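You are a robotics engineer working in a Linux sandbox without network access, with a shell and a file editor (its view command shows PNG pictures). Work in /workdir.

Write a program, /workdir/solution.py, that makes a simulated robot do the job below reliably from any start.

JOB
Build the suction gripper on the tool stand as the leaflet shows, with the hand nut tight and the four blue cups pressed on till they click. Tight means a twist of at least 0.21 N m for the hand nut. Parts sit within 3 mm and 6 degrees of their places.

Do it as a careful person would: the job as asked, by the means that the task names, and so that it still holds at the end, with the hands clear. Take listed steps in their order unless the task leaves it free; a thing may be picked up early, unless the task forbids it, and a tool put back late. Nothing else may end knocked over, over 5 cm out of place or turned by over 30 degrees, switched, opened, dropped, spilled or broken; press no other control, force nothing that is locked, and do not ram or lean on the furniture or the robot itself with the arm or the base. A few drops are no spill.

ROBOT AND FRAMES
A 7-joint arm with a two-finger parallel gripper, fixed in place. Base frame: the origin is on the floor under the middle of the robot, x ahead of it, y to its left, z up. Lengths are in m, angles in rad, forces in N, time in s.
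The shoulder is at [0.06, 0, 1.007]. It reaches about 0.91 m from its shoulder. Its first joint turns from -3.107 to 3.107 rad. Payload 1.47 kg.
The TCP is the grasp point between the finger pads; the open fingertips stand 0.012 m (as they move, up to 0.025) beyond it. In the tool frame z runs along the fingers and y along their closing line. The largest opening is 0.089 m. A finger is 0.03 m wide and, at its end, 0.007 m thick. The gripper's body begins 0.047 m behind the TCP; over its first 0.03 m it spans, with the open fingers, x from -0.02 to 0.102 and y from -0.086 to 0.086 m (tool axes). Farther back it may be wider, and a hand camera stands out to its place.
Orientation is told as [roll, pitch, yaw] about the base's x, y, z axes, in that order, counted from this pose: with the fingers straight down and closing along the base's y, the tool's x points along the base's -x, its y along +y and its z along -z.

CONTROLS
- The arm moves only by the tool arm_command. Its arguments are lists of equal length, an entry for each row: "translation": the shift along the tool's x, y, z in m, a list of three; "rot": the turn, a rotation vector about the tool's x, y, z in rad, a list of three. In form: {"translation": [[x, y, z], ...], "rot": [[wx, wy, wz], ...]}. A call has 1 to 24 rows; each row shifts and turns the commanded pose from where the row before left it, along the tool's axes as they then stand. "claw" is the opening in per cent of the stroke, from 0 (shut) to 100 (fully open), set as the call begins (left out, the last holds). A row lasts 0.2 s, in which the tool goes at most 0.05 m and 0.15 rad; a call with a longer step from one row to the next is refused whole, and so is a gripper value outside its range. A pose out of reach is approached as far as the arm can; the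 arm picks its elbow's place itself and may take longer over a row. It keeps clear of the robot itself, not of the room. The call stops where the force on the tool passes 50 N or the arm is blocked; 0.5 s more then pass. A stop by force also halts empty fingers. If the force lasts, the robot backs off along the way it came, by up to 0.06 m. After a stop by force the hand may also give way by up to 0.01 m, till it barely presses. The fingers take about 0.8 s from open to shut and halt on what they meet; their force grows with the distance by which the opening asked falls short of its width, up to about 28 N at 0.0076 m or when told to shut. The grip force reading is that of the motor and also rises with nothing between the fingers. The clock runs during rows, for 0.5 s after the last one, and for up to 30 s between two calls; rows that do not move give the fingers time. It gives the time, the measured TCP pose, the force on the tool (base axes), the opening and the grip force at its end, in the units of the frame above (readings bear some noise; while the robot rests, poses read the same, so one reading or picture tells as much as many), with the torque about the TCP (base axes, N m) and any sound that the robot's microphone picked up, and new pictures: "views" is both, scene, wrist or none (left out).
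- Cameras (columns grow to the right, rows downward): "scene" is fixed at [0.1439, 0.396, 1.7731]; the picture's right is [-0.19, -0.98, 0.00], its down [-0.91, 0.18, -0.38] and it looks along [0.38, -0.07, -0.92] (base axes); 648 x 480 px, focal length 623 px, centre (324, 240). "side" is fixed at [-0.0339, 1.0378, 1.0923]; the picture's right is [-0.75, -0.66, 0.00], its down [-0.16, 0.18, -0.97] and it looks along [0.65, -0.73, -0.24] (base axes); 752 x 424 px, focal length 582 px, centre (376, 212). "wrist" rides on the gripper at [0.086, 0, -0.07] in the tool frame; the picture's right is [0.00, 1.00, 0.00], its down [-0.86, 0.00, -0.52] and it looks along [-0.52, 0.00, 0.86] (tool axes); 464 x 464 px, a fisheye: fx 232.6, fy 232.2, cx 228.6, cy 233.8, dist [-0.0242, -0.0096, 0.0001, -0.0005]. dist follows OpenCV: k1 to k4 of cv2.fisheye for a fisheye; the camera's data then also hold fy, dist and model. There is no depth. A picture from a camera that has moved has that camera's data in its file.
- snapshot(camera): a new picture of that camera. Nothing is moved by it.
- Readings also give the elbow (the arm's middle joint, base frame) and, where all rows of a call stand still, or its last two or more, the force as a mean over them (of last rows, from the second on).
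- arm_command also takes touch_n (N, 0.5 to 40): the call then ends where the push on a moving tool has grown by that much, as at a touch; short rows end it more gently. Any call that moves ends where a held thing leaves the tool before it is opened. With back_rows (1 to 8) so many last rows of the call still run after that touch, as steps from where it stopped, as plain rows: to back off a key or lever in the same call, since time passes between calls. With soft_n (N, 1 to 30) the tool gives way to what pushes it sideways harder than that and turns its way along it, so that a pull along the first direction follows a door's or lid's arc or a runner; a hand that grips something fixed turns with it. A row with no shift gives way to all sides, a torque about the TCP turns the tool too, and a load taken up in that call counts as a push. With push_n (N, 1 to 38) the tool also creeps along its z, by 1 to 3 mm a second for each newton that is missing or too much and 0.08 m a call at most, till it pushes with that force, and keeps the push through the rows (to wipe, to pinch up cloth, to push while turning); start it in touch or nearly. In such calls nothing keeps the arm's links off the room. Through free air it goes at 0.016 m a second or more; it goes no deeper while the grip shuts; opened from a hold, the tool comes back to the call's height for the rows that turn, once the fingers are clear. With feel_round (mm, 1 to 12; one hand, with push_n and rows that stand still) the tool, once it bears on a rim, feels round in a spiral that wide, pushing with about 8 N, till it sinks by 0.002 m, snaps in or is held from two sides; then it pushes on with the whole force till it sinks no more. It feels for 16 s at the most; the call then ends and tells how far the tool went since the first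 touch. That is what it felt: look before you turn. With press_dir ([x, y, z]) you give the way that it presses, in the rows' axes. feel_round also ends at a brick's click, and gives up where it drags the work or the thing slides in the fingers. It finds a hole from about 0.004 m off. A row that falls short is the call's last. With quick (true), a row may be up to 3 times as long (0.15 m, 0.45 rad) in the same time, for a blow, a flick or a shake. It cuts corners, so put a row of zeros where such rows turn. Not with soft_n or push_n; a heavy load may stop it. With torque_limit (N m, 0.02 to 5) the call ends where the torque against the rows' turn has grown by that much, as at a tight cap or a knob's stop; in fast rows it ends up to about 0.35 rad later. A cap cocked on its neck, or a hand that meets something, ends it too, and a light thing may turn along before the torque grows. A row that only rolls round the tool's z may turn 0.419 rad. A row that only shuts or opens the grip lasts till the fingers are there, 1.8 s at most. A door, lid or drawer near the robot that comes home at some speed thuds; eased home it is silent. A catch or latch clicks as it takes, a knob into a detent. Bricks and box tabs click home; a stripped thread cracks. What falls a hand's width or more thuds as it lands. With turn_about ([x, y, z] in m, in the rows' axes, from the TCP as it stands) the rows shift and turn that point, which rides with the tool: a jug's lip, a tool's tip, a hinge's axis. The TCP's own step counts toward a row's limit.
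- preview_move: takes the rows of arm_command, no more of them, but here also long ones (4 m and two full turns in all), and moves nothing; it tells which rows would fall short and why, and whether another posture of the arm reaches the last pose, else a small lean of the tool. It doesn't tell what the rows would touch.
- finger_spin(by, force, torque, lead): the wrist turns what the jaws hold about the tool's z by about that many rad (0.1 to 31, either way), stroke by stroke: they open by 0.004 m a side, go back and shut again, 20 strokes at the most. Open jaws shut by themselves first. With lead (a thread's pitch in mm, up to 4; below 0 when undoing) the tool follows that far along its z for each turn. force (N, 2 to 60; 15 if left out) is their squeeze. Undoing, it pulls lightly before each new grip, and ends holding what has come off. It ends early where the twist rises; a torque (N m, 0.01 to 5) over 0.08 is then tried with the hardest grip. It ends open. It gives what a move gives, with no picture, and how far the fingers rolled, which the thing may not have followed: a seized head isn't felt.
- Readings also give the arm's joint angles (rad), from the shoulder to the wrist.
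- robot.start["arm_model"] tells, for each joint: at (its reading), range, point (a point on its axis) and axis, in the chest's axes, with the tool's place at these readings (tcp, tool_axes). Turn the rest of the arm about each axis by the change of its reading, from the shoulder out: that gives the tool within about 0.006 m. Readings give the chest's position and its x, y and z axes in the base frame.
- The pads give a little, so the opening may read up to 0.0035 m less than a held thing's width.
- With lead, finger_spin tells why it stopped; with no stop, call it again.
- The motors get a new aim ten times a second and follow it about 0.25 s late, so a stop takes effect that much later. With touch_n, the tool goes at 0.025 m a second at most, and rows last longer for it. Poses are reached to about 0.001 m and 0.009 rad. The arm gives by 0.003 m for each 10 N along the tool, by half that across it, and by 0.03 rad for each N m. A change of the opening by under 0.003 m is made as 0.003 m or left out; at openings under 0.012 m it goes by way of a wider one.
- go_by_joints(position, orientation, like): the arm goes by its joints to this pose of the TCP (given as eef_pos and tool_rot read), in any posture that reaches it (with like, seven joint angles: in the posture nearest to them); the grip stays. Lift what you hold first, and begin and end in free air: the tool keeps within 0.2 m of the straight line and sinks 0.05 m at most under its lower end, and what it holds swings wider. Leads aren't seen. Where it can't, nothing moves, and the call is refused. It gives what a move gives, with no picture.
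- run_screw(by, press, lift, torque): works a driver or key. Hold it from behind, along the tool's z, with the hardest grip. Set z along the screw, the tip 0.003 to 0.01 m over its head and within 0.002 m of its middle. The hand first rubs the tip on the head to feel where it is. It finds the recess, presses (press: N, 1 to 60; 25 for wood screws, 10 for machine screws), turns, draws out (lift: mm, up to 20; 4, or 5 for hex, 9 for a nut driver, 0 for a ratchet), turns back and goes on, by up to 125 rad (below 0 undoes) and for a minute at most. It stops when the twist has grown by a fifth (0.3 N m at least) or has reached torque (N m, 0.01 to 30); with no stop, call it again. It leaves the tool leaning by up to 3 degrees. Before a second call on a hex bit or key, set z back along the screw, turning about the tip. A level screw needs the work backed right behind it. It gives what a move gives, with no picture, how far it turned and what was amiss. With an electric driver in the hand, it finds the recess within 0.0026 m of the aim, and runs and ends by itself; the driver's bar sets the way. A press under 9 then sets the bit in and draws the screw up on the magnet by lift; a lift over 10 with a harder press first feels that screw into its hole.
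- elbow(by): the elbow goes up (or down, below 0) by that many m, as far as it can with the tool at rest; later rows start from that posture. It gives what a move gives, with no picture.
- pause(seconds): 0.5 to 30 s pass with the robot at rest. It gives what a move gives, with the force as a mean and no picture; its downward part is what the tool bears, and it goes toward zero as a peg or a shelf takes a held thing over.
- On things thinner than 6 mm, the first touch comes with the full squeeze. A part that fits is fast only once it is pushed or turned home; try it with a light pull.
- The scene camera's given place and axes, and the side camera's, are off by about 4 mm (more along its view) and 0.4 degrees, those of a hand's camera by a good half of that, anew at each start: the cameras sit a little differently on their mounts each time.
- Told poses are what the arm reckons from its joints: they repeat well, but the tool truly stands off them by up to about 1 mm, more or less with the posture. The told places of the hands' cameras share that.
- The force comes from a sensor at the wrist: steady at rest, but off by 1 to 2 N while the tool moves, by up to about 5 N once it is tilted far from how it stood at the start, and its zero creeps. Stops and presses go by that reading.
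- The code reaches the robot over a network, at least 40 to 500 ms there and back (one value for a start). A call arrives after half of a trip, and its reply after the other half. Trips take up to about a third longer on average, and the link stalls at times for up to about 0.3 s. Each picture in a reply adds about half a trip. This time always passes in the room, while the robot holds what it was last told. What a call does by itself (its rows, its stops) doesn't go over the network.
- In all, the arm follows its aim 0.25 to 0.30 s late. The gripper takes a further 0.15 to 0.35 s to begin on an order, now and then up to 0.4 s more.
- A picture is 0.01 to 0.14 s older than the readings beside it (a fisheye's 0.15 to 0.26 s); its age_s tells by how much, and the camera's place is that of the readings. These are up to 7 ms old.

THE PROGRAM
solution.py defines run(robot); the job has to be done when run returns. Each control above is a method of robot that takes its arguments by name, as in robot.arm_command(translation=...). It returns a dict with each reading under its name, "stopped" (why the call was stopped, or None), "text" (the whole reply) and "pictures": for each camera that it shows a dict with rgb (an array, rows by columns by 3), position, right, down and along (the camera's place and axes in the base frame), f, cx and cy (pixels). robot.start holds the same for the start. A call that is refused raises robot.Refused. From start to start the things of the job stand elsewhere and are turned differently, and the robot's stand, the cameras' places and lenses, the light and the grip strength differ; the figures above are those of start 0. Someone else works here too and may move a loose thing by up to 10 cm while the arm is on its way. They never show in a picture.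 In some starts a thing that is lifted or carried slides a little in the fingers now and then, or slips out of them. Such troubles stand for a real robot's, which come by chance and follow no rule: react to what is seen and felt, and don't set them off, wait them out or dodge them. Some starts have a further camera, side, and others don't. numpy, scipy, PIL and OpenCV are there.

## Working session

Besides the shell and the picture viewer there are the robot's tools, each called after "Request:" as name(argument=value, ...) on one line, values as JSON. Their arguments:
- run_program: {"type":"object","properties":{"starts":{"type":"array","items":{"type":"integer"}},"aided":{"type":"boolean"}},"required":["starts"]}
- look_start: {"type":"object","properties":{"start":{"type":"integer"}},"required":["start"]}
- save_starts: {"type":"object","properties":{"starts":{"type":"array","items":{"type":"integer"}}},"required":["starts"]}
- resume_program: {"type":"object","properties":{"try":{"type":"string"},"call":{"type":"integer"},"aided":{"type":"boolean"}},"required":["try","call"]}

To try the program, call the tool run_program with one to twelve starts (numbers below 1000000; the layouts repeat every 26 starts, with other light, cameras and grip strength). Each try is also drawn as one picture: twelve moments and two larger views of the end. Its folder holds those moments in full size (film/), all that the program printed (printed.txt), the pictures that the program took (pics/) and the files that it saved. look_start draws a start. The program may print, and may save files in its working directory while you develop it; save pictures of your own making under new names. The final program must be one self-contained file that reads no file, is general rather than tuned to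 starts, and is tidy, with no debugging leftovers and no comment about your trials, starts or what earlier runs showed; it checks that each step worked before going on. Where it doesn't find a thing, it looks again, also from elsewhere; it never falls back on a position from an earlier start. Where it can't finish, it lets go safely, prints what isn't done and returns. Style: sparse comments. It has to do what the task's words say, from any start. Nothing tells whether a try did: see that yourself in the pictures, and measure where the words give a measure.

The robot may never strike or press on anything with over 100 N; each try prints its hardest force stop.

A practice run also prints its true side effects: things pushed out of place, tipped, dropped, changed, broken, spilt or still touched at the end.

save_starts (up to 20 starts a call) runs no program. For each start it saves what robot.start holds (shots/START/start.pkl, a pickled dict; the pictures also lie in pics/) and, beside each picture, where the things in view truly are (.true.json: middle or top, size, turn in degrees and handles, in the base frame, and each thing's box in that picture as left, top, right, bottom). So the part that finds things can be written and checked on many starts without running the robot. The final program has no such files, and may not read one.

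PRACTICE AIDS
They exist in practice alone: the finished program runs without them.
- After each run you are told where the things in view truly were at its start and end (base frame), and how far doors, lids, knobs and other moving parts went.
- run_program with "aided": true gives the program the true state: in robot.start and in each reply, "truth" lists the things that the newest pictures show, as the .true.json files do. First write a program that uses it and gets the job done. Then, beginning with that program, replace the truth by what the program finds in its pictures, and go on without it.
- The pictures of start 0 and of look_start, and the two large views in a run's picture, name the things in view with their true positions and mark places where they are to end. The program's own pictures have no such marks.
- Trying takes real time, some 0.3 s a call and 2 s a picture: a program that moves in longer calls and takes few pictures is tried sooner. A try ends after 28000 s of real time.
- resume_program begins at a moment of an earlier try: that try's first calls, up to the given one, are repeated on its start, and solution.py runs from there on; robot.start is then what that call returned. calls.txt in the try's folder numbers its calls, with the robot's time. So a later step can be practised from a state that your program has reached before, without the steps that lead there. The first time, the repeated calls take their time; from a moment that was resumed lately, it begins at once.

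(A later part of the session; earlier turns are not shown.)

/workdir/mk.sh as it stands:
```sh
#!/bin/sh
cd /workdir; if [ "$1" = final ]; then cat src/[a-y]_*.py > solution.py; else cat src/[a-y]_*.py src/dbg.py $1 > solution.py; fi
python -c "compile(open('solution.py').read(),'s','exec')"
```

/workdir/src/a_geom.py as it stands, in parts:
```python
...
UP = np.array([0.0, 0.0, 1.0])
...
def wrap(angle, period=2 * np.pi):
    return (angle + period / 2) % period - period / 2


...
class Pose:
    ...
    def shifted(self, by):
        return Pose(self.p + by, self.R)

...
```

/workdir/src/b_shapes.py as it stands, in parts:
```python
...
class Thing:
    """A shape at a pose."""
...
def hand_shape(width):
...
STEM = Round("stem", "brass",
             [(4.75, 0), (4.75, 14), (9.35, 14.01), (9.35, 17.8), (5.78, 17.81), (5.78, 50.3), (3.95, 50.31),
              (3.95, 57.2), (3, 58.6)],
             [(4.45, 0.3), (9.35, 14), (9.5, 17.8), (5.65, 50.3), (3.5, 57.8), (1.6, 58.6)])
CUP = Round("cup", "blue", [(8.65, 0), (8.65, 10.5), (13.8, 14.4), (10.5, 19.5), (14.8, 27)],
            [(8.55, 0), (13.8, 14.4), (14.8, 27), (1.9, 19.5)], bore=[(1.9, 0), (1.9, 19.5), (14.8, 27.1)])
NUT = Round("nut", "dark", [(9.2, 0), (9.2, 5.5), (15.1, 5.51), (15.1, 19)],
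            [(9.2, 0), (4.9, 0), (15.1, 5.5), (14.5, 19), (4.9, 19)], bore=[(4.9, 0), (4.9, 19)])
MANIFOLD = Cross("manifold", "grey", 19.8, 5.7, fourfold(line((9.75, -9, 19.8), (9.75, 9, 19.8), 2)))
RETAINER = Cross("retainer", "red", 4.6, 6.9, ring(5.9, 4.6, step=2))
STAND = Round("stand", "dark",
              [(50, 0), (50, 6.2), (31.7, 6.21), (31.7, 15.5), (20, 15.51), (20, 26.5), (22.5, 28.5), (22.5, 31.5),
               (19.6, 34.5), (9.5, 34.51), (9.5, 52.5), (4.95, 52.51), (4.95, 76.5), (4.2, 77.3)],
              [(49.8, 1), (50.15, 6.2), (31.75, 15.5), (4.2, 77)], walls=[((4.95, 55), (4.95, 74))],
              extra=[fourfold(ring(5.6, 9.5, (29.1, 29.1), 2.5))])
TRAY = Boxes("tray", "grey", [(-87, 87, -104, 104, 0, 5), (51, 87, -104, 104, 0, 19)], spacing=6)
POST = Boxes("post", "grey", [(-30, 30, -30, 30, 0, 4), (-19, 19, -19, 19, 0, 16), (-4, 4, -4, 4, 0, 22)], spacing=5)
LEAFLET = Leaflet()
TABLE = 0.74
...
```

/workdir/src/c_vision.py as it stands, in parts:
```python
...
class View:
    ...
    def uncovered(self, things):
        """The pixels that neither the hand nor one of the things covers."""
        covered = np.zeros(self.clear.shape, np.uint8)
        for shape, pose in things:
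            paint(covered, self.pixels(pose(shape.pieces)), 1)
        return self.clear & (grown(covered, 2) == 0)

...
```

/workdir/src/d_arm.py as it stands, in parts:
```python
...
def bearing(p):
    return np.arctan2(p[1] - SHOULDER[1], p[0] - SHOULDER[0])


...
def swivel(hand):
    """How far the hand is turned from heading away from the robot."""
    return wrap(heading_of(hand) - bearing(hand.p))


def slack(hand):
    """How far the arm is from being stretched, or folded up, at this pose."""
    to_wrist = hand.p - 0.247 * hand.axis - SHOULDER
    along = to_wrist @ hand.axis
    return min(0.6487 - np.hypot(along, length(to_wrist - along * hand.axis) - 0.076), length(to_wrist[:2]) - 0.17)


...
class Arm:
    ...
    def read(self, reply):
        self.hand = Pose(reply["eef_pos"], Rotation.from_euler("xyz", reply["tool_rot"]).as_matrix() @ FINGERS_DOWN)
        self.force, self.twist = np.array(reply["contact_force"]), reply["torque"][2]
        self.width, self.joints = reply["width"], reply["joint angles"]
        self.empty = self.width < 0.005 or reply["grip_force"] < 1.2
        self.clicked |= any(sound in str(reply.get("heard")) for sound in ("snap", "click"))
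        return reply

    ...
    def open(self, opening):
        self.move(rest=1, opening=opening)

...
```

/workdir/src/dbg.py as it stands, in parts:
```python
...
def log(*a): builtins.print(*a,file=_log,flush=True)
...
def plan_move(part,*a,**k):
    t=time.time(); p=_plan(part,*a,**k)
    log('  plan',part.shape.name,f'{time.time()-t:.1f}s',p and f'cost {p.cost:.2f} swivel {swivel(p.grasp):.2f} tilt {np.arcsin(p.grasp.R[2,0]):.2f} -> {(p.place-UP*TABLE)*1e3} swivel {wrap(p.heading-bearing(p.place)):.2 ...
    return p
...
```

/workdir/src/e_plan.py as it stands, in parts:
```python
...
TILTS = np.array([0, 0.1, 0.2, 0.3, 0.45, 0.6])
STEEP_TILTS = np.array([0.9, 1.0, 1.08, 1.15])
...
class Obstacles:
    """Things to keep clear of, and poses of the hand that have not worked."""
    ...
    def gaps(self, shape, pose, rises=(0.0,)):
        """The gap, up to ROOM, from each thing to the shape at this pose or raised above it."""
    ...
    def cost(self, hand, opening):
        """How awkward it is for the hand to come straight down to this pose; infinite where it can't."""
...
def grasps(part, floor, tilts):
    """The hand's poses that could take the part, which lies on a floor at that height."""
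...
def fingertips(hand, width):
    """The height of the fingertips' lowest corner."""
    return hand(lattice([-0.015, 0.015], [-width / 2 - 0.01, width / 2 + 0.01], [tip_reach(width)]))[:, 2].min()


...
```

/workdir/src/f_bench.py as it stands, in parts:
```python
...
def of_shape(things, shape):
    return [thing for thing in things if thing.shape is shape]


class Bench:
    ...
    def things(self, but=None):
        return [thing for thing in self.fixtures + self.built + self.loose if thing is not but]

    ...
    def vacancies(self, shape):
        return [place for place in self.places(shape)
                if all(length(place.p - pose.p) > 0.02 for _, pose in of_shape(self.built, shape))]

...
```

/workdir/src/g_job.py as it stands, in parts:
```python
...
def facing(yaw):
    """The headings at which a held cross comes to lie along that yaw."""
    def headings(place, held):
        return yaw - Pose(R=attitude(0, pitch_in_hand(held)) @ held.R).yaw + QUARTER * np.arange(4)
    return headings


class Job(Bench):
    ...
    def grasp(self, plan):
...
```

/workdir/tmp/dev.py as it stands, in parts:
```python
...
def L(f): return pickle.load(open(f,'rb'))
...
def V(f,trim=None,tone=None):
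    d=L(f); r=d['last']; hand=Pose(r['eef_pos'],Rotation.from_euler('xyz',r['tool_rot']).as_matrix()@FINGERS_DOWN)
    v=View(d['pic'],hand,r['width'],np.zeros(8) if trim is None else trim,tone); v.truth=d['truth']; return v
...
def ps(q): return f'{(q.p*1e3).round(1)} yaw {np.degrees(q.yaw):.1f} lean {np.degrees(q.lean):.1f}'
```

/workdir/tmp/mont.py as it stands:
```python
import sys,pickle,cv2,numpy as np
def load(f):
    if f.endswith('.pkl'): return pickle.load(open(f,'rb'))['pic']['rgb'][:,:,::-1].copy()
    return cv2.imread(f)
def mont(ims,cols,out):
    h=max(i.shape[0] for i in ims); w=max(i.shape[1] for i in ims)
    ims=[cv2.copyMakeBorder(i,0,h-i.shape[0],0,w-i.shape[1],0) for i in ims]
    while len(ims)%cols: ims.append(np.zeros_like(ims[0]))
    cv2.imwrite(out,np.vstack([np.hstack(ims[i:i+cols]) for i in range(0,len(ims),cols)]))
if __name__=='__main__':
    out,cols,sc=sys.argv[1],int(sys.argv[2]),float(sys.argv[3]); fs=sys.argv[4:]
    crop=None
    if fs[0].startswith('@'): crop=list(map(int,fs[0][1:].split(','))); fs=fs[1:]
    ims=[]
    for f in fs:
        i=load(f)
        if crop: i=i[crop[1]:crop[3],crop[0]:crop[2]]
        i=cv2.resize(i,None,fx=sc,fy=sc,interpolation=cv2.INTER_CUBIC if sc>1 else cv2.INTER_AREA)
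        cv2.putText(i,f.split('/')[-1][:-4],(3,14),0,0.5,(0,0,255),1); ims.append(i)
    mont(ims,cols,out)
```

```bash
cd /workdir && sed -n '/^\[284\] tighten/,/^\[360\] mount/p' runs/026_start279/log.txt | grep -v '^  \.[0-9]* arm n[0-9]*  p\|follow' | cut -c1-200 | head -70; grep -n 'claw=25.9' -A1 runs/026_start2{79,80,81,82,84,85,60}/log.txt | grep 'claw=25.9' | sed 's/runs.026_start//; s/.log.txt//' | awk '{print $1,$(NF-2),$(NF-1)}' | tr '\n' ';'
```

```text
[284] tighten t=604.3
  .285 arm n11 claw=53 p[591.7 200.3 134.4] F[0.4, 0.0, 0.6] T-0.01 w47.2 g0 j-0.1  
  fit@286 tighten nut [590.9 199.5  63.6] y0.3 a[-0. -0.] d[-0.9 -0.3  0. ] s0.64 | err [ 0.9 -0.5  0.1] tilt 0
  +288 arm n9 touch_n=5 p[590.7 199.9  95. ] F[0.4, -0.1, 0.4] T-0.01 w47.2 g0 j-0.1  
  .290 arm n1 claw=0 p[590.8 199.5  94.3] F[-0.4, 1.0, 0.3] T-0.06 w31.7 g28 j-0.1  
  .295 arm n1 claw=53 p[590.8 199.6  94.2] F[0.2, -0.3, 0.4] T-0.01 w47.2 g0 j-0.2  
[296] step t=621.4
  plan cup 0.4s cost 0.06 swivel -0.80 tilt 0.00 -> [642.9 198.8  91.8] swivel 0.00 lean 0.00
  plan cup 0.2s cost 0.06 swivel -0.00 tilt 0.10 -> [642.9 198.8  91.8] swivel 0.00 lean 0.00
[296] examine cup [688.8 168.    0. ] y0.0 a[0. 0.] t=621.4
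  .297 arm n10 claw=33.8 p[563.4 223.  125.5] F[0.0, -0.1, -0.4] T0.0 w30.0 g0 j-0.4  
  .299 arm n14 claw=33.8 p[626.6  63.5 114.5] F[0.0, 0.1, -0.3] T-0.02 w30.0 g0 j-0.1  
  fit@300 <genexpr> cup [727.4 227.4   1.3] y0.1 a[-1.  -0.8] d[0.3 1.1 1.3] s0.96 | err [ 2.1 -0.8  0.8] tilt 0
  fit@300 measure cup [727.5 227.6   0. ] y0.1 a[-0. -0.] d[0.4 0.4 0. ] s0.92 | err [ 2.5 -0.4 -0.5] tilt 0
  fit@300 <genexpr> cup [689.2 168.    1.2] y-0.0 a[-1.9 -0.3] d[-0.1 -0.1  1.2] s0.97 | err [ 1.7 -0.1  0.7] tilt 0
  fit@300 measure cup [688.8 167.9   0. ] y-0.0 a[-0. -0.] d[ 0.1 -0.   0. ] s0.94 | err [ 1.8 -0.1 -0.5] tilt 0
  plan cup 0.4s cost 0.06 swivel -0.80 tilt 0.00 -> [642.9 198.8  91.8] swivel 0.00 lean 0.00
[300] grasp  t=628.1
  .301 arm n14 claw=47.4 p[688.8 168.8  96.4] F[0.0, -0.2, 0.4] T-0.01 w41.9 g0 j-0.6  
  fit@302 sight cup [687.7 168.2   0. ] y-0.0 a[-0.  0.] d[-1.1  0.3  0. ] s0.84 | err [ 0.7  0.2 -0.5] tilt 0
  +306 arm n8 touch_n=6 p[687.7 168.4  31.6] F[0.2, 0.0, 0.3] T-0.01 w41.9 g0 j-0.6  
  fit@308 sight cup [689.6 170.2   0. ] y-0.0 a[-0.  0.] d[1.8 2.  0. ] s0.04 | err [-35.4 -57.8  -0.5] tilt 0
  .309 arm n1 claw=25.9 p[687.5 168.4  29.7] F[0.4, -0.2, 0.3] T0.0 w23.1 g0 j-0.6  
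HITCH the fingers did not close on the cup
[309] recover t=641.0
  .310 arm n1 claw=33.8 p[687.5 168.4  29.7] F[0.1, 0.1, -0.1] T-0.01 w30.0 g0 j-0.6  
  .313 go_ n0  p[494.6 116.6 275.6] F[0.6, -0.4, -0.3] T0.05 w30.0 g0 j0.5  
[313] inspect t=650.1
  .314 arm n6 claw=33.8 p[532.4  86.2 175.7] F[0.0, 0.0, -0.2] T-0.01 w30.0 g0 j0.4  
  .316 arm n8 claw=33.8 p[472.2 246.4 175.6] F[0.2, -0.1, -0.4] T0.01 w30.0 g0 j0.9  
  spot cup ['0.81 [714.7  91.5   0. ] y0.0 a[0. 0.]']
[317] step t=654.2
  .319 go_ n0  p[446.  230.9 275.9] F[0.2, 0.1, -0.4] T-0.01 w30.0 g0 j0.6  
  plan cup 0.2s cost 0.06 swivel 0.00 tilt 0.10 -> [643.2 198.3  91.8] swivel 0.00 lean 0.00
[319] examine cup [727.5 227.6   0. ] y0.1 a[-0. -0.] t=658.3
  .320 arm n12 claw=33.8 p[617.5 280.2 115.7] F[0.1, -0.3, 0.0] T0.02 w30.0 g0 j0.5  
  .322 arm n14 claw=33.8 p[672.3 118.5 114.7] F[0.1, -0.2, -0.3] T0.01 w30.0 g0 j0.6  
  fit@323 <genexpr> cup [727.3 227.2   0.7] y0.1 a[-1.3 -0.2] d[-0.5 -0.5  0.7] s0.97 | err [ 2.  -0.9  0.2] tilt 0
  fit@323 measure cup [727. 227.   0.] y0.1 a[-0. -0.] d[-0.  -0.1  0. ] s0.99 | err [ 2.  -1.  -0.5] tilt 0
  plan cup 0.2s cost 0.06 swivel -0.00 tilt 0.10 -> [643.2 198.3  91.8] swivel 0.00 lean 0.00
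[323] grasp  t=665.0
  .324 arm n9 claw=47.4 p[725.7 226.2  97.7] F[0.5, -0.1, 0.2] T-0.01 w41.9 g0 j0.6  
  fit@325 sight cup [726.1 227.    0. ] y0.1 a[-0.  0.] d[-0.9 -0.1  0. ] s0.92 | err [ 1.1 -1.  -0.5] tilt 0
  +327 arm n9 touch_n=6 p[724.2 227.   31.4] F[0.5, -0.2, 0.4] T0.0 w41.9 g0 j0.5  
  fit@330 sight cup [726.4 226.7   0. ] y0.1 a[0. 0.] d[ 0.3 -0.3  0. ] s0.58 | err [ 1.4 -1.3 -0.5] tilt 0
  .331 arm n1 claw=25.9 p[724.3 227.1  31. ] F[0.5, -0.4, 0.3] T-0.01 w23.1 g18 j0.5  
  held@332 cup [726.4 227.7   0.8] y-161.1 a[ 0.1 -0.3] d[ 0.   0.2 -0.3] | err [ 1.5 -0.3  0.3] tilt 1
  +333 arm n4  p[724.  226.8  38.3] F[-0.1, -0.2, 0.2] T-0.01 w24.4 g8 j0.5  STOP stopped in row 3: the held thing left the tool; the commanded pose is now the measured one
  .334 pau n0 seconds=0.6 p[723.8 226.8  38.8] F[0.4, 0.0, -0.1] T-0.02 w25.7 g0 j0.5  
HITCH the part left the fingers
[334] recover t=678.1
  .335 arm n1 claw=33.8 p[724.  226.6  37.8] F[0.2, 0.2, 0.1] T-0.01 w29.7 g0 j0.5  
  .338 go_ n0  p[485.8 145.7 274.5] F[0.3, 0.0, -0.3] T0.0 w29.7 g0 j0.6  
[338] inspect t=684.9
  .339 arm n7 claw=33.8 p[531.9  86.5 175.3] F[0.1, -0.1, -0.2] T0.0 w29.7 g0 j0.5  
  .341 arm n8 claw=33.8 p[472.8 245.8 175.6] F[0.0, 0.1, -0.4] T-0.01 w29.7 g0 j1.0  
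  spot cup ['0.80 [729.2 228.5   0. ] y0.0 a[0. 0.]']
[342] step t=689.2
  .344 go_ n0  p[446.5 230.7 275.5] F[0.2, 0.1, -0.3] T-0.01 w29.7 g0 j0.6  
[344] examine cup [729.2 228.5   0. ] y0.0 a[0. 0.] t=693.3
  .345 arm n12 claw=33.8 p[618.9 280.4 115.5] F[0.1, -0.5, -0.2] T0.03 w29.7 g0 j0.5  
  .347 arm n14 claw=33.8 p[673.2 120.2 115.9] F[0.1, -0.1, -0.2] T0.0 w29.7 g0 j0.6  
  fit@348 <genexpr> cup [726.8 227.3   0.6] y-0.0 a[-1.  -0.1] d[-2.6 -1.2  0.6] s0.97 | err [ 1.6 -0.7  0.1] tilt 0
  fit@348 measure cup [726.6 227.2   0. ] y-0.0 a[-0. -0.] d[-0. -0.  0.] s0.95 | err [ 1.6 -0.8 -0.5] tilt 0
  plan cup 0.2s cost 0.06 swivel -0.00 tilt 0.10 -> [642.7 198.8  91.8] swivel 0.00 lean 0.00
[348] grasp  t=699.9
  .349 arm n8 claw=47.4 p[726.1 226.2  97.2] F[0.4, -0.2, 0.3] T-0.01 w41.6 g0 j0.6  
  fit@350 sight cup [725.8 227.2   0. ] y-0.0 a[-0.  0.] d[-0.8 -0.1  0. ] s0.87 | err [ 0.8 -0.8 -0.5] tilt 0
  +353 arm n9 touch_n=6 p[724.3 226.1  32.2] F[0.4, 0.0, 0.3] T-0.01 w41.6 g0 j0.5  
  fit@356 sight cup [725.9 226.9   0. ] y0.0 a[0. 0.] d[ 0.1 -0.3  0. ] s0.54 | err [ 0.9 -1.1 -0.5] tilt 0
279:419: w23.1 g0;279:450: w23.1 g18;279:484: w24.8 g4;279:542: w21.1 g20;279:574: w24.4 g5;279:617: w22.1 g22;279:646: w24.8 g5;279:687: w22.8 g22;279:717: w21.5 g20;279:753: w22.1 g21;280:434: w24.5 g9;280:473: w23.1 g0;280:506: w21.7 g19;280:545: w24.8 g5;280:579: w25.2 g4;280:605: w24.1 g9;280:651: w25.2 g5;280:700: w25.2 g4;280:742: w24.8 g5;281:44: w25.2 g4;281:438: w25.6 g4;281:479: w25.2 g4;281:521: w24.8 g4;281:564: w25.2 g5;282:705: w24.8 g6;282:748: w25.2 g4;282:794: w25.2 g4;282:838: w25.2 g5;282:864: w25.2 g4;284:422: w25.2 g4;284:466: w25.2 g5;284:507: w25.2 g5;284:547: w25.7 g4;285:431: w25.6 g3;285:482: w25.2 g5;285:524: w25.2 g4;285:569: w25.2 g4;260:514: w25.2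 g4;260:553: w25.2 g5;260:598: w24.8 g4;260:639: w25.2 g5;
```

```bash
cd /workdir && for n in 279 280; do echo == $n; grep -n 'claw=25.9' -A6 runs/026_start$n/log.txt | grep -v 'fit@\|^--' | cut -c1-190 | grep -v '^[0-9]*-\[' | sed 's/F\[[^]]*\] T[-0-9.]* //' | head -48; done
```

```text
== 279
419:  .309 arm n1 claw=25.9 p[687.5 168.4  29.7] w23.1 g0 j-0.6  
420-HITCH the fingers did not close on the cup
422-  .310 arm n1 claw=33.8 p[687.5 168.4  29.7] w30.0 g0 j-0.6  
423-  .311 arm n8  p[687.6 168.  109.4] w30.0 g0 j-0.6  
424-  .312 arm n13  p[494.8 116.8 276. ] w30.0 g0 j-0.7  
425-  .313 go_ n0  p[494.6 116.6 275.6] w30.0 g0 j0.5  
450:  .331 arm n1 claw=25.9 p[724.3 227.1  31. ] w23.1 g18 j0.5  
451-  held@332 cup [726.4 227.7   0.8] y-161.1 a[ 0.1 -0.3] d[ 0.   0.2 -0.3] | err [ 1.5 -0.3  0.3] tilt 1
452-  +333 arm n4  p[724.  226.8  38.3] w24.4 g8 j0.5  STOP stopped in row 3: the held thing left the tool; the commanded pose is now the measured one
453-  .334 pau n0 seconds=0.6 p[723.8 226.8  38.8] w25.7 g0 j0.5  
454-HITCH the part left the fingers
456-  .335 arm n1 claw=33.8 p[724.  226.6  37.8] w29.7 g0 j0.5  
484:  .357 arm n1 claw=25.9 p[724.5 226.4  30. ] w24.8 g4 j0.5  
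485-  held@358 cup [726.  226.8   0.1] y-161.3 a[-0.   0.1] d[-0.   0.   0.3] | err [ 1.  -0.1 -0.4] tilt 1
486-  .359 arm n4  p[724.2 226.3  45.4] w24.8 g4 j0.6  
487-  .360 arm n2  p[723.9 226.7  65.2] w24.8 g4 j0.6  
489-  .361 arm n15  p[641.8 197.7 148.3] w28.7 g19 j0.7  
490-  .362 arm n2  p[641.7 198.6 140.8] w28.7 g20 j0.7  
542:  .404 arm n1 claw=25.9 p[712.1  91.9  30.3] w21.1 g20 j0.8  
543-  held@405 cup [712.3  91.9   0.7] y-171.6 a[-0.1  0. ] d[ 0.   0.  -0.2] | err [ 0.3 -0.1  0.2] tilt 2
544-  +406 arm n4  p[711.8  91.4  31.5] w26.4 g8 j0.8  STOP stopped in row 1: the held thing left the tool; the commanded pose is now the measured one
545-  .407 pau n0 seconds=0.6 p[711.6  91.3  31.9] w23.1 g1 j0.8  
546-HITCH the part left the fingers
548-  .408 arm n1 claw=33.8 p[711.6  91.3  31.9] w30.0 g0 j0.8  
574:  .428 arm n1 claw=25.9 p[712.9  91.7  30.5] w24.4 g5 j0.7  
575-  held@429 cup [712.7  91.5   0.8] y-171.9 a[-0.1 -0.2] d[ 0.   0.2 -0.2] | err [ 0.6 -0.5  0.3] tilt 1
576-  .430 arm n4  p[712.9  91.8  44.1] w24.4 g5 j0.7  
577-  .431 arm n2  p[712.1  92.5  64.2] w24.4 g6 j0.7  
579-  .432 arm n24  p[593.4 249.2 174.6] w24.4 g6 j0.9  
580-  .433 arm n4  p[593.2 249.3 148.1] w28.7 g18 j0.9  
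617:  .461 arm n1 claw=25.9 p[457.2  37.9  30.2] w22.1 g22 j0.7  
618-  held@462 cup [456.3  37.6  -0.4] y-174.6 a[0.1 0. ] d[-0.   0.2  1. ] | err [ 0.3 -0.4 -0.9] tilt 2
619-  +463 arm n4  p[457.2  37.8  35.5] w26.7 g1 j0.7  STOP stopped in row 2: the held thing left the tool; the commanded pose is now the measured one
620-  .464 pau n0 seconds=0.6 p[457.4  38.3  35.9] w20.8 g18 j0.7  
621-HITCH the part left the fingers
623-  .465 arm n1 claw=33.8 p[457.4  38.2  35.9] w29.7 g0 j0.7  
646:  .482 arm n1 claw=25.9 p[457.6  36.7  30.4] w24.8 g5 j-0.8  
647-  held@483 cup [457.1  36.6   0.4] y-174.6 a[0. 0.] d[0.  0.1 0.2] | err [ 0.1  0.6 -0.1] tilt 2
648-  .484 arm n4  p[457.4  37.4  44.1] w24.8 g4 j-0.8  
649-  .485 arm n2  p[457.5  37.1  64.4] w24.8 g4 j-0.9  
651-  .486 arm n23  p[543.  201.4 148.9] w28.7 g18 j-0.7  
652-  .487 arm n2  p[542.8 201.5 140.5] w28.7 g18 j-0.7  
687:  .513 arm n1 claw=25.9 p[609.  -30.3  35.4] w22.8 g22 j0.4  
688-  held@514 cup [608.4 -30.5   5.6] y176.8 a[0.  0.1] d[ 0.   0.1 -0.1] | err [ 0.4 -1.4  0.1] tilt 1
689-  +515 arm n4  p[608.9 -30.2  37.5] w27.1 g2 j0.4  STOP stopped in row 1: the held thing left the tool; the commanded pose is now the measured one
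690-  .516 pau n0 seconds=0.6 p[608.9 -30.3  37.7] w23.8 g0 j0.4  
691-HITCH the part left the fingers
693-  .517 arm n1 claw=33.8 p[608.9 -30.2  37.8] w30.4 g0 j0.4  
== 280
434:  .336 arm n1 claw=25.9 p[456.1 267.9  29.7] w24.5 g9 j0.4  
435-  held@337 cup [454.6 267.8   0.5] y-168.8 a[ 0.  -0.1] d[ 0.  -0.1 -0.3] | err [-1.4  0.7  0. ] tilt 1
436-  +338 arm n4  p[455.5 267.7  35.2] w30.4 g1 j0.4  STOP stopped in row 2: the held thing left the tool; the commanded pose is now the measured one
437-  .339 pau n0 seconds=0.6 p[455.4 267.8  35.5] w25.2 g5 j0.4  
438-HITCH the part left the fingers
440-  .340 arm n1 claw=33.8 p[455.4 267.8  35.5] w30.4 g0 j0.4  
473:  .372 arm n1 claw=25.9 p[455.6 267.3  30.1] w23.1 g0 j0.8  
474-HITCH the fingers did not close on the cup
476-  .373 arm n1 claw=33.8 p[455.5 267.3  30.1] w30.4 g0 j0.8  
477-  .374 arm n8  p[455.2 267.2 110.3] w30.4 g0 j1.0  
478-  .375 arm n8  p[433.5 252.2 276. ] w30.4 g0 j0.7  
479-  .376 go_ n0  p[434.  252.3 275.9] w30.4 g0 j0.5  
506:  .393 arm n1 claw=25.9 p[484.1 328.5  30.7] w21.7 g19 j2.6  
507-  held@394 cup [483.1 320.4  17.7] y-97.0 a[ 8.7 56.5] d[ 2.7  0.4 -3.3] | err [0.1 0.7 4.6] tilt 86
508-  +395 arm n4  p[483.5 328.   45.7] w24.8 g1 j2.6  STOP stopped in row 4: the held thing left the tool; the commanded pose is now the measured one
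509-  .396 pau n0 seconds=0.6 p[483.4 328.   45.7] w22.4 g0 j2.6  
510-HITCH the part left the fingers
512-  .397 arm n1 claw=33.8 p[483.5 328.   45.7] w29.7 g0 j2.6  
545:  .420 arm n1 claw=25.9 p[482.6 331.2  30.8] w24.8 g5 j2.6  
546-  held@421 cup [481.7 324.8  13.9] y-101.7 a[10.8 53.8] d[ 2.6  0.5 -3.2] | err [0.3 0.5 4.8] tilt 72
547-  .422 arm n4  p[482.5 330.5  45.4] w24.8 g5 j2.6  
548-  .423 arm n2  p[482.6 331.2  65.6] w24.8 g5 j2.5  
550-  .424 arm n24  p[407.1 389.7  59.8] w24.8 g5 j2.8  
551-  .425 arm n3  p[403.1 391.5  59.6] w24.8 g5 j2.9  
579:  .447 arm n1 claw=25.9 p[412.3 376.6  29.1] w25.2 g4 j0.2  
580-  held@448 cup [397.3 397.2  13. ] y-54.2 a[ 32.1 -44.6] d[ 3.  -0.1 -2.7] | err [-0.1 -1.3  3.9] tilt 73
581-  .449 arm n4  p[412.5 376.4  43.9] w25.2 g4 j0.2  
582-  .450 arm n2  p[412.5 376.4  62.9] w25.2 g4 j0.2  
584-  .451 arm n18  p[388.8 366.9  60.8] w25.2 g4 j-0.3  
585-  held@452 cup [383.1 360.7  31.7] y-132.1 a[0.4 0.4] d[0.  0.  0.2] | err [2.2 2.8 2.2] tilt 1
605:  .468 arm n1 claw=25.9 p[380.2 357.1  30. ] w24.1 g9 j-0.5  
606-  held@469 cup [380.1 357.2  -0.9] y-131.9 a[ 0.2 -0.1] d[-0.   0.   1.3] | err [-0.8 -0.8 -1.4] tilt 0
607-  .470 arm n4  p[380.2 356.8  44.5] w25.2 g4 j-0.5  
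608-  .471 arm n2  p[379.9 357.4  64.6] w25.2 g4 j-0.5  
610-  .472 arm n24  p[589.6 399.  148.3] w28.7 g16 j-0.5  
611-  .473 arm n1  p[589.6 399.  148.3] w29.0 g14 j-0.5  
651:  .504 arm n1 claw=25.9 p[767.1 167.3  32.6] w25.2 g5 j0.6  
652-  held@505 cup [769.1 167.4   0.3] y-166.5 a[-0.  -0.1] d[-0.1  0.5  0.7] | err [-1.   0.3 -0.2] tilt 1
653-  .506 arm n4  p[767.  168.3  46.8] w25.2 g4 j0.6  
654-  .507 arm n2  p[767.1 167.9  67.3] w25.2 g4 j0.6  
656-  .508 arm n24  p[574.2 320.8 149. ] w29.7 g16 j0.9  
657-  .509 arm n5  p[539.7 348.  150.1] w29.7 g16 j0.9  
700:  .541 arm n1 claw=25.9 p[607.6  52.6  35.2] w25.2 g4 j0.5  
701-  held@542 cup [606.   52.5   4.9] y-174.4 a[-0.   0.2] d[ 0.  -0.1  0.3] | err [-1.   0.5 -0.6] tilt 1
702-  .543 arm n4  p[606.9  52.8  50.1] w25.2 g4 j0.5  
703-  .544 arm n2  p[607.4  52.9  70.2] w25.2 g5 j0.5  
705-  .545 arm n24  p[594.1 287.5 147.4] w27.3 g9 j0.6  
706-  .546 arm n3  p[592.7 302.  147.6] w29.0 g15 j0.6  
```

```bash
cd /workdir && cat mkx.sh; cat > tmp/x_grip.py <<'E'

def run(robot):
    arm=Arm(robot); out=[]
    def watch(label,n=4):
        r=[]
        for _ in range(n):
            o=arm.read(robot.arm_command(translation=[[0,0,0]],rot=[[0,0,0]])); r.append(f"{o['width']*1e3:.1f}/{o['grip_force']:.0f}")
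        print(label,' '.join(r))
    def claw(mm,rest=1):
        o=arm.read(robot.arm_command(translation=[[0,0,0]]*rest,rot=[[0,0,0]]*rest,claw=100*mm/88.7)); return f"{mm}:{o['width']*1e3:.1f}/{o['grip_force']:.0f}"
    for seq in [(23,),(23,),(23,),(30,23),(30,23),(30,26.5,23),(30,26.5,23),(25,),(25,),(25,),(31,25),(31,25),(31,28,24.5),(31,28,24.5),(21,),(21,),(19,),(19,),(16,),(0,)]:
        watch(' '.join(claw(m) for m in seq)+' |')
        claw(42)
E
./mk.sh tmp/x_grip.py; sed -n '/^\[25\] move_aside/,/^\[55\] recover/p' runs/026_start283/log.txt | tail -14 | cut -c1-200; sed -n '/^\[246\] mount/,/^\[277\]/p' runs/026_start283/log.txt | tail -32 | cut -c1-200
```

```text
#!/bin/sh
cd /workdir; cat src/[a-y]_*.py src/dbg.py > solution.py; echo >> solution.py; cat "$1" >> solution.py
  .46 arm n9 claw=33.8 p[492.7 467.5 115.3] F[-0.1, 0.0, -0.3] T-0.01 w30.0 g0 j0.2  
  .48 arm n8 claw=33.8 p[354.4 566.4 115.7] F[-0.4, 0.0, -0.3] T-0.02 w30.0 g0 j-0.1  
  fit@49 <genexpr> manifold [474.3 586.2   0.4] y-6.3 a[ 0. -0.] d[ 0.3 -2.5  0.4] s0.71 | err [0.3 0.2 0.3] tilt 0 yaw 174.0
  fit@49 measure manifold [474.3 586.3   0. ] y-6.3 a[0. 0.] d[0.  0.1 0. ] s0.67 | err [ 0.3  0.3 -0.1] tilt 0 yaw 174.0
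  plan manifold 0.0s cost 0.18 swivel 0.54 tilt 0.30 -> [590.3 400.2  35.5] swivel -0.66 lean 0.00
[49] grasp  t=125.7
  .50 arm n11 claw=42.8 p[468.9 541.3  99.7] F[-0.2, 0.1, -0.1] T0.0 w38.0 g0 j0.3  
  fit@51 sight manifold [474.4 585.8   0. ] y-6.4 a[0. 0.] d[ 0.  -0.5 -0. ] s0.94 | err [ 0.4 -0.2 -0.1] tilt 0 yaw 174.0
  +52 arm n9 touch_n=6 p[469.2 540.5  33.8] F[0.1, -0.4, 0.0] T0.01 w38.0 g0 j0.3  
  .53 arm n2  p[469.7 541.6  30.9] F[0.0, -0.1, -0.3] T0.01 w38.0 g0 j0.3  
  fit@54 sight manifold [475.3 588.6   0. ] y-12.2 a[0. 0.] d[1.  2.8 0. ] s0.07 | err [-64.7 -63.4  -0.1] tilt 0 yaw 168.0
  .55 arm n1 claw=0 p[469.6 541.6  30.9] F[-0.1, -0.1, -0.3] T0.0 w0.0 g22 j0.3  
HITCH the fingers did not close on the manifold
[55] recover t=137.5
  plan cup 0.3s cost 0.04 swivel 0.60 tilt 0.00 -> [541.4 400.9  92.1] swivel 0.00 lean 0.00
[263] examine retainer [691.2 570.3  16. ] y-0.1 a[-0. -0.] t=489.6
  .264 arm n9 claw=33.8 p[568.8 576.3 114.6] F[0.8, -1.0, -0.6] T0.12 w29.6 g0 j0.2  
  .266 arm n8 claw=33.8 p[684.4 449.3 115.4] F[0.4, -0.6, -0.5] T0.07 w29.6 g0 j0.4  
  fit@267 <genexpr> retainer [690.3 570.3  17. ] y-0.2 a[-0.   0.4] d[-0.9 -0.   1. ] s0.89 | err [0.3 0.3 1.3] tilt 0 yaw -90.0
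  fit@267 measure retainer [690.5 570.4  16. ] y-0.1 a[-0.  0.] d[0.2 0.1 0. ] s0.78 | err [0.5 0.4 0.3] tilt 0 yaw -90.0
  plan retainer 0.0s None
  plan retainer 0.0s None
[267] move_aside retainer [690.5 570.4  16. ] y-0.1 a[-0.  0.] t=497.2
  plan retainer 0.0s None
  FETCH retainer 0.0s None
  plan retainer 0.0s None
  FETCH retainer 0.0s None
HITCH there is no way to take the retainer
[267] recover t=497.2
  .268 arm n1 claw=33.8 p[684.4 449.4 115.4] F[0.4, -0.7, -0.6] T0.08 w29.6 g0 j0.4  
  .269 arm n4  p[684.5 449.3 154.3] F[0.3, -0.8, -0.7] T0.07 w29.6 g0 j0.4  
[269] inspect t=501.3
  .270 arm n10 claw=33.8 p[566.8 274.7 175.6] F[0.0, -0.6, -0.4] T0.04 w29.6 g0 j0.6  
  .272 arm n8 claw=33.8 p[464.  410.9 176.3] F[0.1, -0.7, -0.2] T0.06 w29.6 g0 j0.4  
  fit@273 follow group [-0.  -0.1  0. ] y0.0 a[ 0. -0.] d[-0.  -0.1 -0. ] s0.65 
  fit@273 follow group [-0.1  0.3 -0. ] y-0.0 a[-0. -0.] d[ 0.1 -0.   0. ] s0.67 
[273] step t=507.3
  plan cup 0.3s cost 0.04 swivel 0.60 tilt 0.00 -> [541.5 400.7  92.1] swivel 0.00 lean 0.00
[273] examine retainer [690.5 570.4  16. ] y-0.1 a[-0.  0.] t=507.3
  .274 arm n9 claw=33.8 p[569.3 575.5 114.7] F[0.1, -0.8, -0.3] T0.06 w29.6 g0 j0.4  
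  .276 arm n8 claw=33.8 p[683.2 448.7 116.5] F[0.0, -0.8, -0.3] T0.05 w29.6 g0 j0.5  
  fit@277 <genexpr> retainer [690.  570.4  16.9] y-0.1 a[-0.1  0.4] d[-0.5  0.   0.9] s0.89 | err [0.  0.4 1.2] tilt 0 yaw -90.0
  fit@277 measure retainer [690.2 570.5  16. ] y-0.1 a[-0.  0.] d[0.2 0.1 0. ] s0.80 | err [0.2 0.5 0.3] tilt 0 yaw -90.0
  plan retainer 0.0s None
  plan retainer 0.0s None
[277] move_aside retainer [690.2 570.5  16. ] y-0.1 a[-0.  0.] t=515.0
```

Request:
resume_program(try="026_start279", call=330, aided=true)

```text
start 279: the program ran to its end; ended at 816 s after 132 calls; force stops 0; side effects: none; picture: runs/027_start279/film.png
truly, at the start (base frame, m): cross manifold middle [0.483, 0.446, 0.75], turned -26.0 degrees; cross retainer middle [0.69, 0.37, 0.758], turned -90.0 degrees; brass stem middle [0.385, 0.084, 0.769], turned -98.0 degrees; brass stem middle [0.716, 0.006, 0.769], turned -118.0 degrees; brass stem middle [0.731, -0.143, 0.769], turned 54.0 degrees; brass stem middle [0.562, 0.144, 0.769], turned -145.0 degrees; suction cup middle [0.725, 0.228, 0.754], turned -60.0 degrees; suction cup middle [0.608, -0.03, 0.759], turned 109.0 degrees; suction cup middle [0.687, 0.168, 0.754], turned -156.0 degrees; suction cup middle [0.456, 0.038, 0.754], turned 108.0 degrees; hand nut middle [0.567, 0.059, 0.754], turned -17.0 degrees
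truly, at the end (base frame, m): cross manifold middle [0.59, 0.199, 0.785], turned -91.0 degrees; cross retainer middle [0.591, 0.199, 0.801], turned -91.0 degrees; brass stem middle [0.541, 0.201, 0.809], turned -79.0 degrees; brass stem middle [0.591, 0.249, 0.809], turned -84.0 degrees; brass stem middle [0.59, 0.15, 0.809], turned 82.0 degrees; brass stem middle [0.641, 0.199, 0.809], turned -167.0 degrees; suction cup middle [0.728, 0.229, 0.754], turned -60.0 degrees; suction cup middle [0.608, -0.03, 0.759], turned 109.0 degrees; suction cup middle [0.711, 0.093, 0.754], turned -162.0 degrees; suction cup middle [0.456, 0.038, 0.754], turned 108.0 degrees; hand nut middle [0.59, 0.2, 0.813], turned -37.0 degrees; leaflet middle [0.915, 0.21, 0.873], turned -89.0 degrees
23:23.1/8 | 23.1/7 23.1/8 23.1/8 23.1/7
23:22.1/22 | 26.1/13 20.8/7 32.7/1 21.5/22
23:22.4/22 | 26.7/1 23.8/7 26.7/7 30.0/0
30:30.4/0 23:23.1/7 | 23.1/7 23.1/7 23.1/8 23.1/8
30:30.4/0 23:22.1/23 | 26.7/2 28.1/0 27.1/10 20.8/19
30:29.7/0 26.5:26.4/2 23:22.1/0 | 24.4/5 24.4/5 24.4/5 24.4/6
30:29.7/0 26.5:26.4/2 23:25.7/6 | 25.7/7 32.7/0 23.1/8 26.7/2
25:26.1/2 | 26.1/2 26.1/2 26.1/3 26.1/3
25:26.1/2 | 26.1/3 26.1/3 26.1/3 26.1/2
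25:26.1/3 | 26.1/3 26.1/3 26.1/3 26.1/3
31:30.7/0 25:26.1/3 | 26.1/3 26.1/2 26.1/2 26.1/2
31:30.7/0 25:26.1/3 | 26.1/2 26.1/2 26.1/2 26.1/2
31:30.7/0 28:28.1/0 24.5:34.3/0 | 23.8/19 27.7/0 25.1/4 25.1/4
31:30.4/0 28:28.1/1 24.5:34.0/0 | 25.7/3 25.7/3 25.7/3 25.7/4
21:23.1/8 | 23.1/7 23.1/8 23.1/7 23.1/8
21:23.8/7 | 23.8/7 23.8/7 23.8/7 23.8/7
19:22.1/11 | 22.1/11 22.1/11 22.1/11 22.1/12
19:22.4/10 | 22.4/10 22.4/11 22.4/11 22.4/11
16:20.8/20 | 21.1/17 21.1/17 21.1/17 21.1/17
0:20.1/28 | 20.1/28 20.1/28 20.1/28 20.1/28
```

```bash
cd /workdir && ls shots | tr '\n' ' '; python3 - <<'E'
import json,glob
seen={}
for d in sorted(glob.glob('/workdir/shots/*')):
    n=int(d.split('/')[-1].replace('start',''))
    if n%26 in seen: continue
    ts={}
    for f in glob.glob(d+'/pics/*.true.json'):
        j=json.load(open(f)); j=j if isinstance(j,list) else j.get('things',j)
        for t in j:
            if 'retainer' in t['name'] or 'manifold' in t['name']: ts[t['name']]=(t['centre'][:2],t['yaw'])
    seen[n%26]=ts
for k in sorted(seen): print(k,seen[k])
E
```

```text
0 1 10 11 12 13 14 15 16 17 18 19 2 20 21 22 23 24 25 26 27 3 30 33 4 5 6 7 8 9 0 {'cross manifold': ([0.507, 0.601], 15.0), 'cross retainer': ([0.69, 0.52], -90.0)}
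1 {'cross manifold': ([0.538, 0.344], -91.0), 'cross retainer': ([0.69, 0.27], -90.0)}
2 {'cross manifold': ([0.41, 0.414], 21.0), 'cross retainer': ([0.74, 0.47], -90.0)}
3 {'cross manifold': ([0.403, 0.051], -87.0), 'cross retainer': ([0.69, 0.27], -90.0)}
4 {'cross manifold': ([0.472, 0.499], -173.0), 'cross retainer': ([0.69, 0.47], -90.0)}
5 {'cross manifold': ([0.404, 0.593], 125.0), 'cross retainer': ([0.69, 0.52], -90.0)}
6 {'cross manifold': ([0.479, 0.45], 171.0), 'cross retainer': ([0.69, 0.47], -90.0)}
7 {'cross manifold': ([0.456, 0.602], -67.0), 'cross retainer': ([0.69, 0.52], -90.0)}
8 {'cross manifold': ([0.398, 0.353], -107.0), 'cross retainer': ([0.69, 0.37], -90.0)}
9 {'cross manifold': ([0.486, 0.549], 68.0), 'cross retainer': ([0.69, 0.52], -90.0)}
10 {'cross manifold': ([0.478, 0.322], 32.0), 'cross retainer': ([0.69, 0.47], -90.0)}
11 {'cross manifold': ([0.379, 0.307], 90.0), 'cross retainer': ([0.69, 0.47], -90.0)}
12 {'cross manifold': ([0.389, 0.479], -1.0), 'cross retainer': ([0.69, 0.47], -90.0)}
13 {'cross manifold': ([0.475, 0.167], 110.0), 'cross retainer': ([0.69, 0.17], -90.0)}
14 {'cross manifold': ([0.514, 0.364], -99.0), 'cross retainer': ([0.74, 0.42], -90.0)}
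15 {'cross manifold': ([0.463, 0.372], 141.0), 'cross retainer': ([0.69, 0.47], -90.0)}
16 {'cross manifold': ([0.463, 0.379], -16.0), 'cross retainer': ([0.69, 0.37], -90.0)}
17 {'cross manifold': ([0.371, 0.421], 134.0), 'cross retainer': ([0.69, 0.37], -90.0)}
18 {'cross manifold': ([0.408, 0.526], -132.0), 'cross retainer': ([0.69, 0.47], -90.0)}
19 {'cross manifold': ([0.483, 0.446], -26.0), 'cross retainer': ([0.69, 0.37], -90.0)}
20 {'cross manifold': ([0.492, 0.525], -37.0), 'cross retainer': ([0.69, 0.52], -90.0)}
21 {'cross manifold': ([0.466, 0.26], -3.0), 'cross retainer': ([0.69, 0.27], -90.0)}
22 {'cross manifold': ([0.459, 0.298], 61.0), 'cross retainer': ([0.69, 0.27], -90.0)}
23 {'cross manifold': ([0.474, 0.586], 174.0), 'cross retainer': ([0.69, 0.57], -90.0)}
24 {'cross manifold': ([0.458, 0.332], 24.0), 'cross retainer': ([0.69, 0.37], -90.0)}
25 {'cross manifold': ([0.505, 0.323], -154.0), 'cross retainer': ([0.74, 0.37], -90.0)}
```

```bash
cd /workdir && cat >> tmp/dev.py <<'E'
ALL={s.name:s for s in(STEM,CUP,NUT,MANIFOLD,RETAINER,STAND,TRAY,POST,LEAFLET)}
def job(f):
    st=L(f); b=Job.__new__(Job)
    for n in('fixtures','built','loose'): setattr(b,n,[Thing(ALL[a],Pose(p,R)) for a,p,R in st[n]])
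    b.stand=of_shape(b.fixtures,STAND)[0]; b.load=None; b.shunned=[]; b.st=st
    d=f.rsplit('/',1)[0]; b.overviews=[V(f'{d}/v{n:03d}.pkl',st['trim'],st['tone']) for n in (3,5,7,9,11,13,15)]
    return b
def pp(p): return p and f'cost {p.cost:.2f} swivel {swivel(p.grasp):.2f} tilt {np.arcsin(p.grasp.R[2,0]):.2f} slack {slack(p.grasp)*1e3:.0f} tips {(fingertips(p.grasp,p.width)-TABLE)*1e3:.1f} -> {(p.place-UP*TABLE)*1e3} swivel {wrap(p.heading-bearing(p.place)):.2f} lean {p.lean:.2f}'
E
cat > tmp/q5.py <<'E'
exec(open('/workdir/tmp/dev.py').read())
b=job('/workdir/runs/026_start283/s267.pkl')
r=of_shape(b.loose,RETAINER)[0]
for t in b.things(): print(t.shape.name,ps(t.pose))
ob=Obstacles(b.things(but=r))
for h in grasps(r,TABLE,np.r_[TILTS,0.75,STEEP_TILTS]):
    if abs(swivel(h))<1.5: print(f'{swivel(h):.2f} {np.arcsin(h.R[2,0]):.2f} slack {slack(h)*1e3:.0f} {slack(h.shifted(UP*.06))*1e3:.0f} cost {ob.cost(h,0.038):.2f}', dict((t.shape.name,round(g*1e3,1)) for t,g in zip(ob.things,ob.gaps(hand_shape(0.038),h,(0,.02,.045))) if g<0.02))
pl=b.vacancies(RETAINER)
print(pp(plan_move(r,TABLE,ob,[p.p for p in pl],facing(pl[0].yaw),np.r_[TILTS,0.75,STEEP_TILTS])))
E
python3 tmp/q5.py
```

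```text
leaflet [813.6 466.2 740. ] yaw 2.2 lean 0.0
stand [592.  400.4 740.5] yaw -0.6 lean 0.0
tray [580.4 196.  740. ] yaw 0.0 lean 0.0
post [690.9 572.7 740. ] yaw 0.0 lean 0.0
manifold [590.7 400.5 775.5] yaw -0.5 lean 0.0
stem [541.4 400.9 780.7] yaw -140.5 lean 0.0
stem [591.  351.4 780.7] yaw -1.1 lean 0.0
stem [591.9 451.3 780.7] yaw -164.5 lean 0.0
stem [641.5 401.  780.7] yaw -3.7 lean 0.0
retainer [690.5 570.4 756. ] yaw -0.1 lean 0.0
cup [473.5 342.9 740. ] yaw 0.0 lean 0.0
cup [526.2  79.6 740. ] yaw 0.0 lean 0.0
cup [413.8 338.9 740. ] yaw 0.0 lean 0.0
nut [769.1  77.8 740. ] yaw 0.0 lean 0.0
cup [408.3 439.3 739.9] yaw -128.7 lean 0.1
-0.77 0.00 slack -99 -102 cost inf {'post': np.float64(2.9)}
-0.77 0.10 slack -79 -83 cost inf {'post': np.float64(3.1)}
-0.77 0.20 slack -61 -64 cost inf {'post': np.float64(4.9)}
-0.77 0.30 slack -44 -46 cost inf {'post': np.float64(7.7)}
-0.78 0.45 slack -20 -21 cost inf {'post': np.float64(12.2)}
-0.78 0.60 slack -1 1 cost inf {'post': np.float64(16.7)}
-0.79 0.75 slack 15 19 cost 1.48 {}
-0.79 0.90 slack 27 33 cost 0.86 {}
-0.79 1.00 slack 32 40 cost 1.00 {}
-0.79 1.08 slack 35 44 cost 1.16 {}
-0.79 1.15 slack 36 47 cost 1.32 {}
0.87 -0.00 slack -101 -105 cost inf {'post': np.float64(4.8)}
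0.87 0.10 slack -84 -87 cost inf {'post': np.float64(5.0)}
0.87 0.20 slack -68 -71 cost inf {'post': np.float64(6.5)}
0.87 0.30 slack -52 -55 cost inf {'post': np.float64(9.0)}
0.88 0.45 slack -32 -32 cost inf {'post': np.float64(13.3)}
0.88 0.60 slack -14 -13 cost inf {'post': np.float64(17.8), 'stem': np.float64(15.5)}
0.89 0.75 slack -1 2 cost inf {'manifold': np.float64(18.0), 'stem': np.float64(-5.1)}
0.89 0.90 slack 9 15 cost inf {'manifold': np.float64(2.0), 'stem': np.float64(-14.9)}
0.89 1.00 slack 13 20 cost inf {'manifold': np.float64(-7.1), 'stem': np.float64(-14.9)}
0.89 1.08 slack 15 24 cost inf {'stand': np.float64(19.3), 'manifold': np.float64(-14.2), 'stem': np.float64(-15.9)}
0.90 1.15 slack 16 26 cost inf {'stand': np.float64(15.6), 'manifold': np.float64(-20.6), 'stem': np.float64(-18.6)}
cost 5.22 swivel -0.79 tilt 0.75 slack 15 tips 12.5 -> [590.711 400.476  59.296] swivel -0.66 lean 0.00
```

```bash
cd /workdir && for f in runs/02[36]_*/log.txt; do grep -h ' sight ' $f | awk -v f=$f '{for(i=1;i<=NF;i++) if($i ~ /^s[01]\./) s=substr($i,2); if (s<0.42) print f,$0}' ; done | cut -c6-190; grep -h ' sight ' runs/02[36]_*/log.txt | wc -l
```

```text
023_start275/log.txt   fit@434 sight cup [745.  55.   0.] y-0.0 a[-0.  0.] d[-0.2 -0.2  0. ] s0.41 | err [-0.   1.  -0.5] tilt 0
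023_start276/log.txt   fit@406 sight cup [700.2 186.2  13.4] y151.1 a[-47.9  28.1] d[ 0.6 -0.1 -0. ] s0.38 | err [ 2.  -2.2  3.7] tilt 70
026_start279/log.txt   fit@308 sight cup [689.6 170.2   0. ] y-0.0 a[-0.  0.] d[1.8 2.  0. ] s0.04 | err [-35.4 -57.8  -0.5] tilt 0
026_start280/log.txt   fit@371 sight cup [455.7 270.4   0. ] y-0.0 a[0. 0.] d[ 0.1  2.9 -0. ] s0.04 | err [-29.3 -62.6  -0.5] tilt 86
026_start281/log.txt   fit@255 sight nut [701.7 129.6   0. ] y6.1 a[-0. -0.] d[-1.4  0.1  0. ] s0.23 | err [-0.3  0.6  0.5] tilt 0
026_start282/log.txt   fit@307 sight stem [ 432.3 -297.2    9.2] y141.7 a[9.4 6. ] d[ 0.6 -1.8 -0. ] s0.24 | err [ 0.2 -2.1  9. ] tilt 0
026_start282/log.txt   fit@311 sight stem [ 431.3 -296.3    9.2] y142.1 a[9.4 6.1] d[-0.5 -0.8  0. ] s0.24 | err [-0.9 -1.2  9. ] tilt 0
026_start282/log.txt   fit@351 sight stem [ 435.6 -295.5    7.7] y141.9 a[6.1 2.1] d[ 2.1 -1.2 -0. ] s0.40 | err [ 1.7 -2.4  7.8] tilt 0
026_start282/log.txt   fit@356 sight stem [ 435.4 -294.3    7.7] y142.0 a[6.1 2.1] d[-0.2  1.2  0. ] s0.33 | err [ 1.5 -1.3  7.8] tilt 0
026_start283/log.txt   fit@54 sight manifold [475.3 588.6   0. ] y-12.2 a[0. 0.] d[1.  2.8 0. ] s0.07 | err [-64.7 -63.4  -0.1] tilt 0 yaw 168.0
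482
```

```bash
cd /workdir && cat > tmp/q6.py <<'E'
exec(open('/workdir/tmp/dev.py').read())
import os
for d in sorted(glob.glob('/workdir/runs/0[12][0-9]_*')):
    ss=sorted(glob.glob(d+'/s*.pkl'))
    if not ss or not os.path.exists(d+'/v005.pkl'): continue
    try:
        st=L(ss[0]); tr=[Pose(p,R) for a,p,R in st['fixtures'] if a=='tray'][0]
    except Exception: continue
    out=[]; nut=None
    for n in (3,5,7,9,11,13,15):
        if not os.path.exists(f'{d}/v{n:03d}.pkl'): continue
        g=L(f'{d}/v{n:03d}.pkl')
        for t in g['truth'] or []:
            if 'nut' in t['name']: nut=np.array(t['centre'])
    if nut is None or nut[2]<0.753: continue
    for n in (5,7,13):
        v=V(f'{d}/v{n:03d}.pkl',st['trim'],st['tone'])
        m=v.clear&~v.uncovered([(TRAY,tr)]); g=np.log(v.rgb[...,1]+6); tab=np.median(g[v.colours['bare']>0])
        k=v.clear&~v.uncovered([(NUT,Pose(nut-UP*.0095))]); k=cv2.erode(np.uint8(k),np.ones((7,7)))>0
        if m.sum()>500 and k.sum()>20: out.append(f'tray {np.median(g[m])-tab:.2f} nut {np.percentile(g[k],[20,50,80])-np.median(g[m])}')
    print(os.path.basename(d),nut,out)
E
python3 tmp/q6.py
```

```text
023_start272 [0.558 0.091 0.754] ['tray -0.34 nut [-0.965 -0.588 -0.532]', 'tray -0.39 nut [-1.177 -0.92  -0.847]', 'tray -0.36 nut [-0.951 -0.678 -0.606]']
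023_start276 [ 0.537 -0.033  0.754] ['tray -0.28 nut [-0.924 -0.468 -0.381]', 'tray -0.39 nut [-0.806 -0.595 -0.546]', 'tray -0.34 nut [-0.758 -0.582 -0.514]']
026_start278 [0.608 0.077 0.754] ['tray -0.30 nut [-0.769 -0.573 -0.511]', 'tray -0.38 nut [-1.125 -0.954 -0.872]', 'tray -0.34 nut [-0.998 -0.853 -0.794]']
026_start279 [0.567 0.059 0.754] ['tray -0.27 nut [-0.858 -0.44  -0.409]', 'tray -0.37 nut [-1.356 -0.863 -0.809]', 'tray -0.30 nut [-0.92  -0.67  -0.626]']
```

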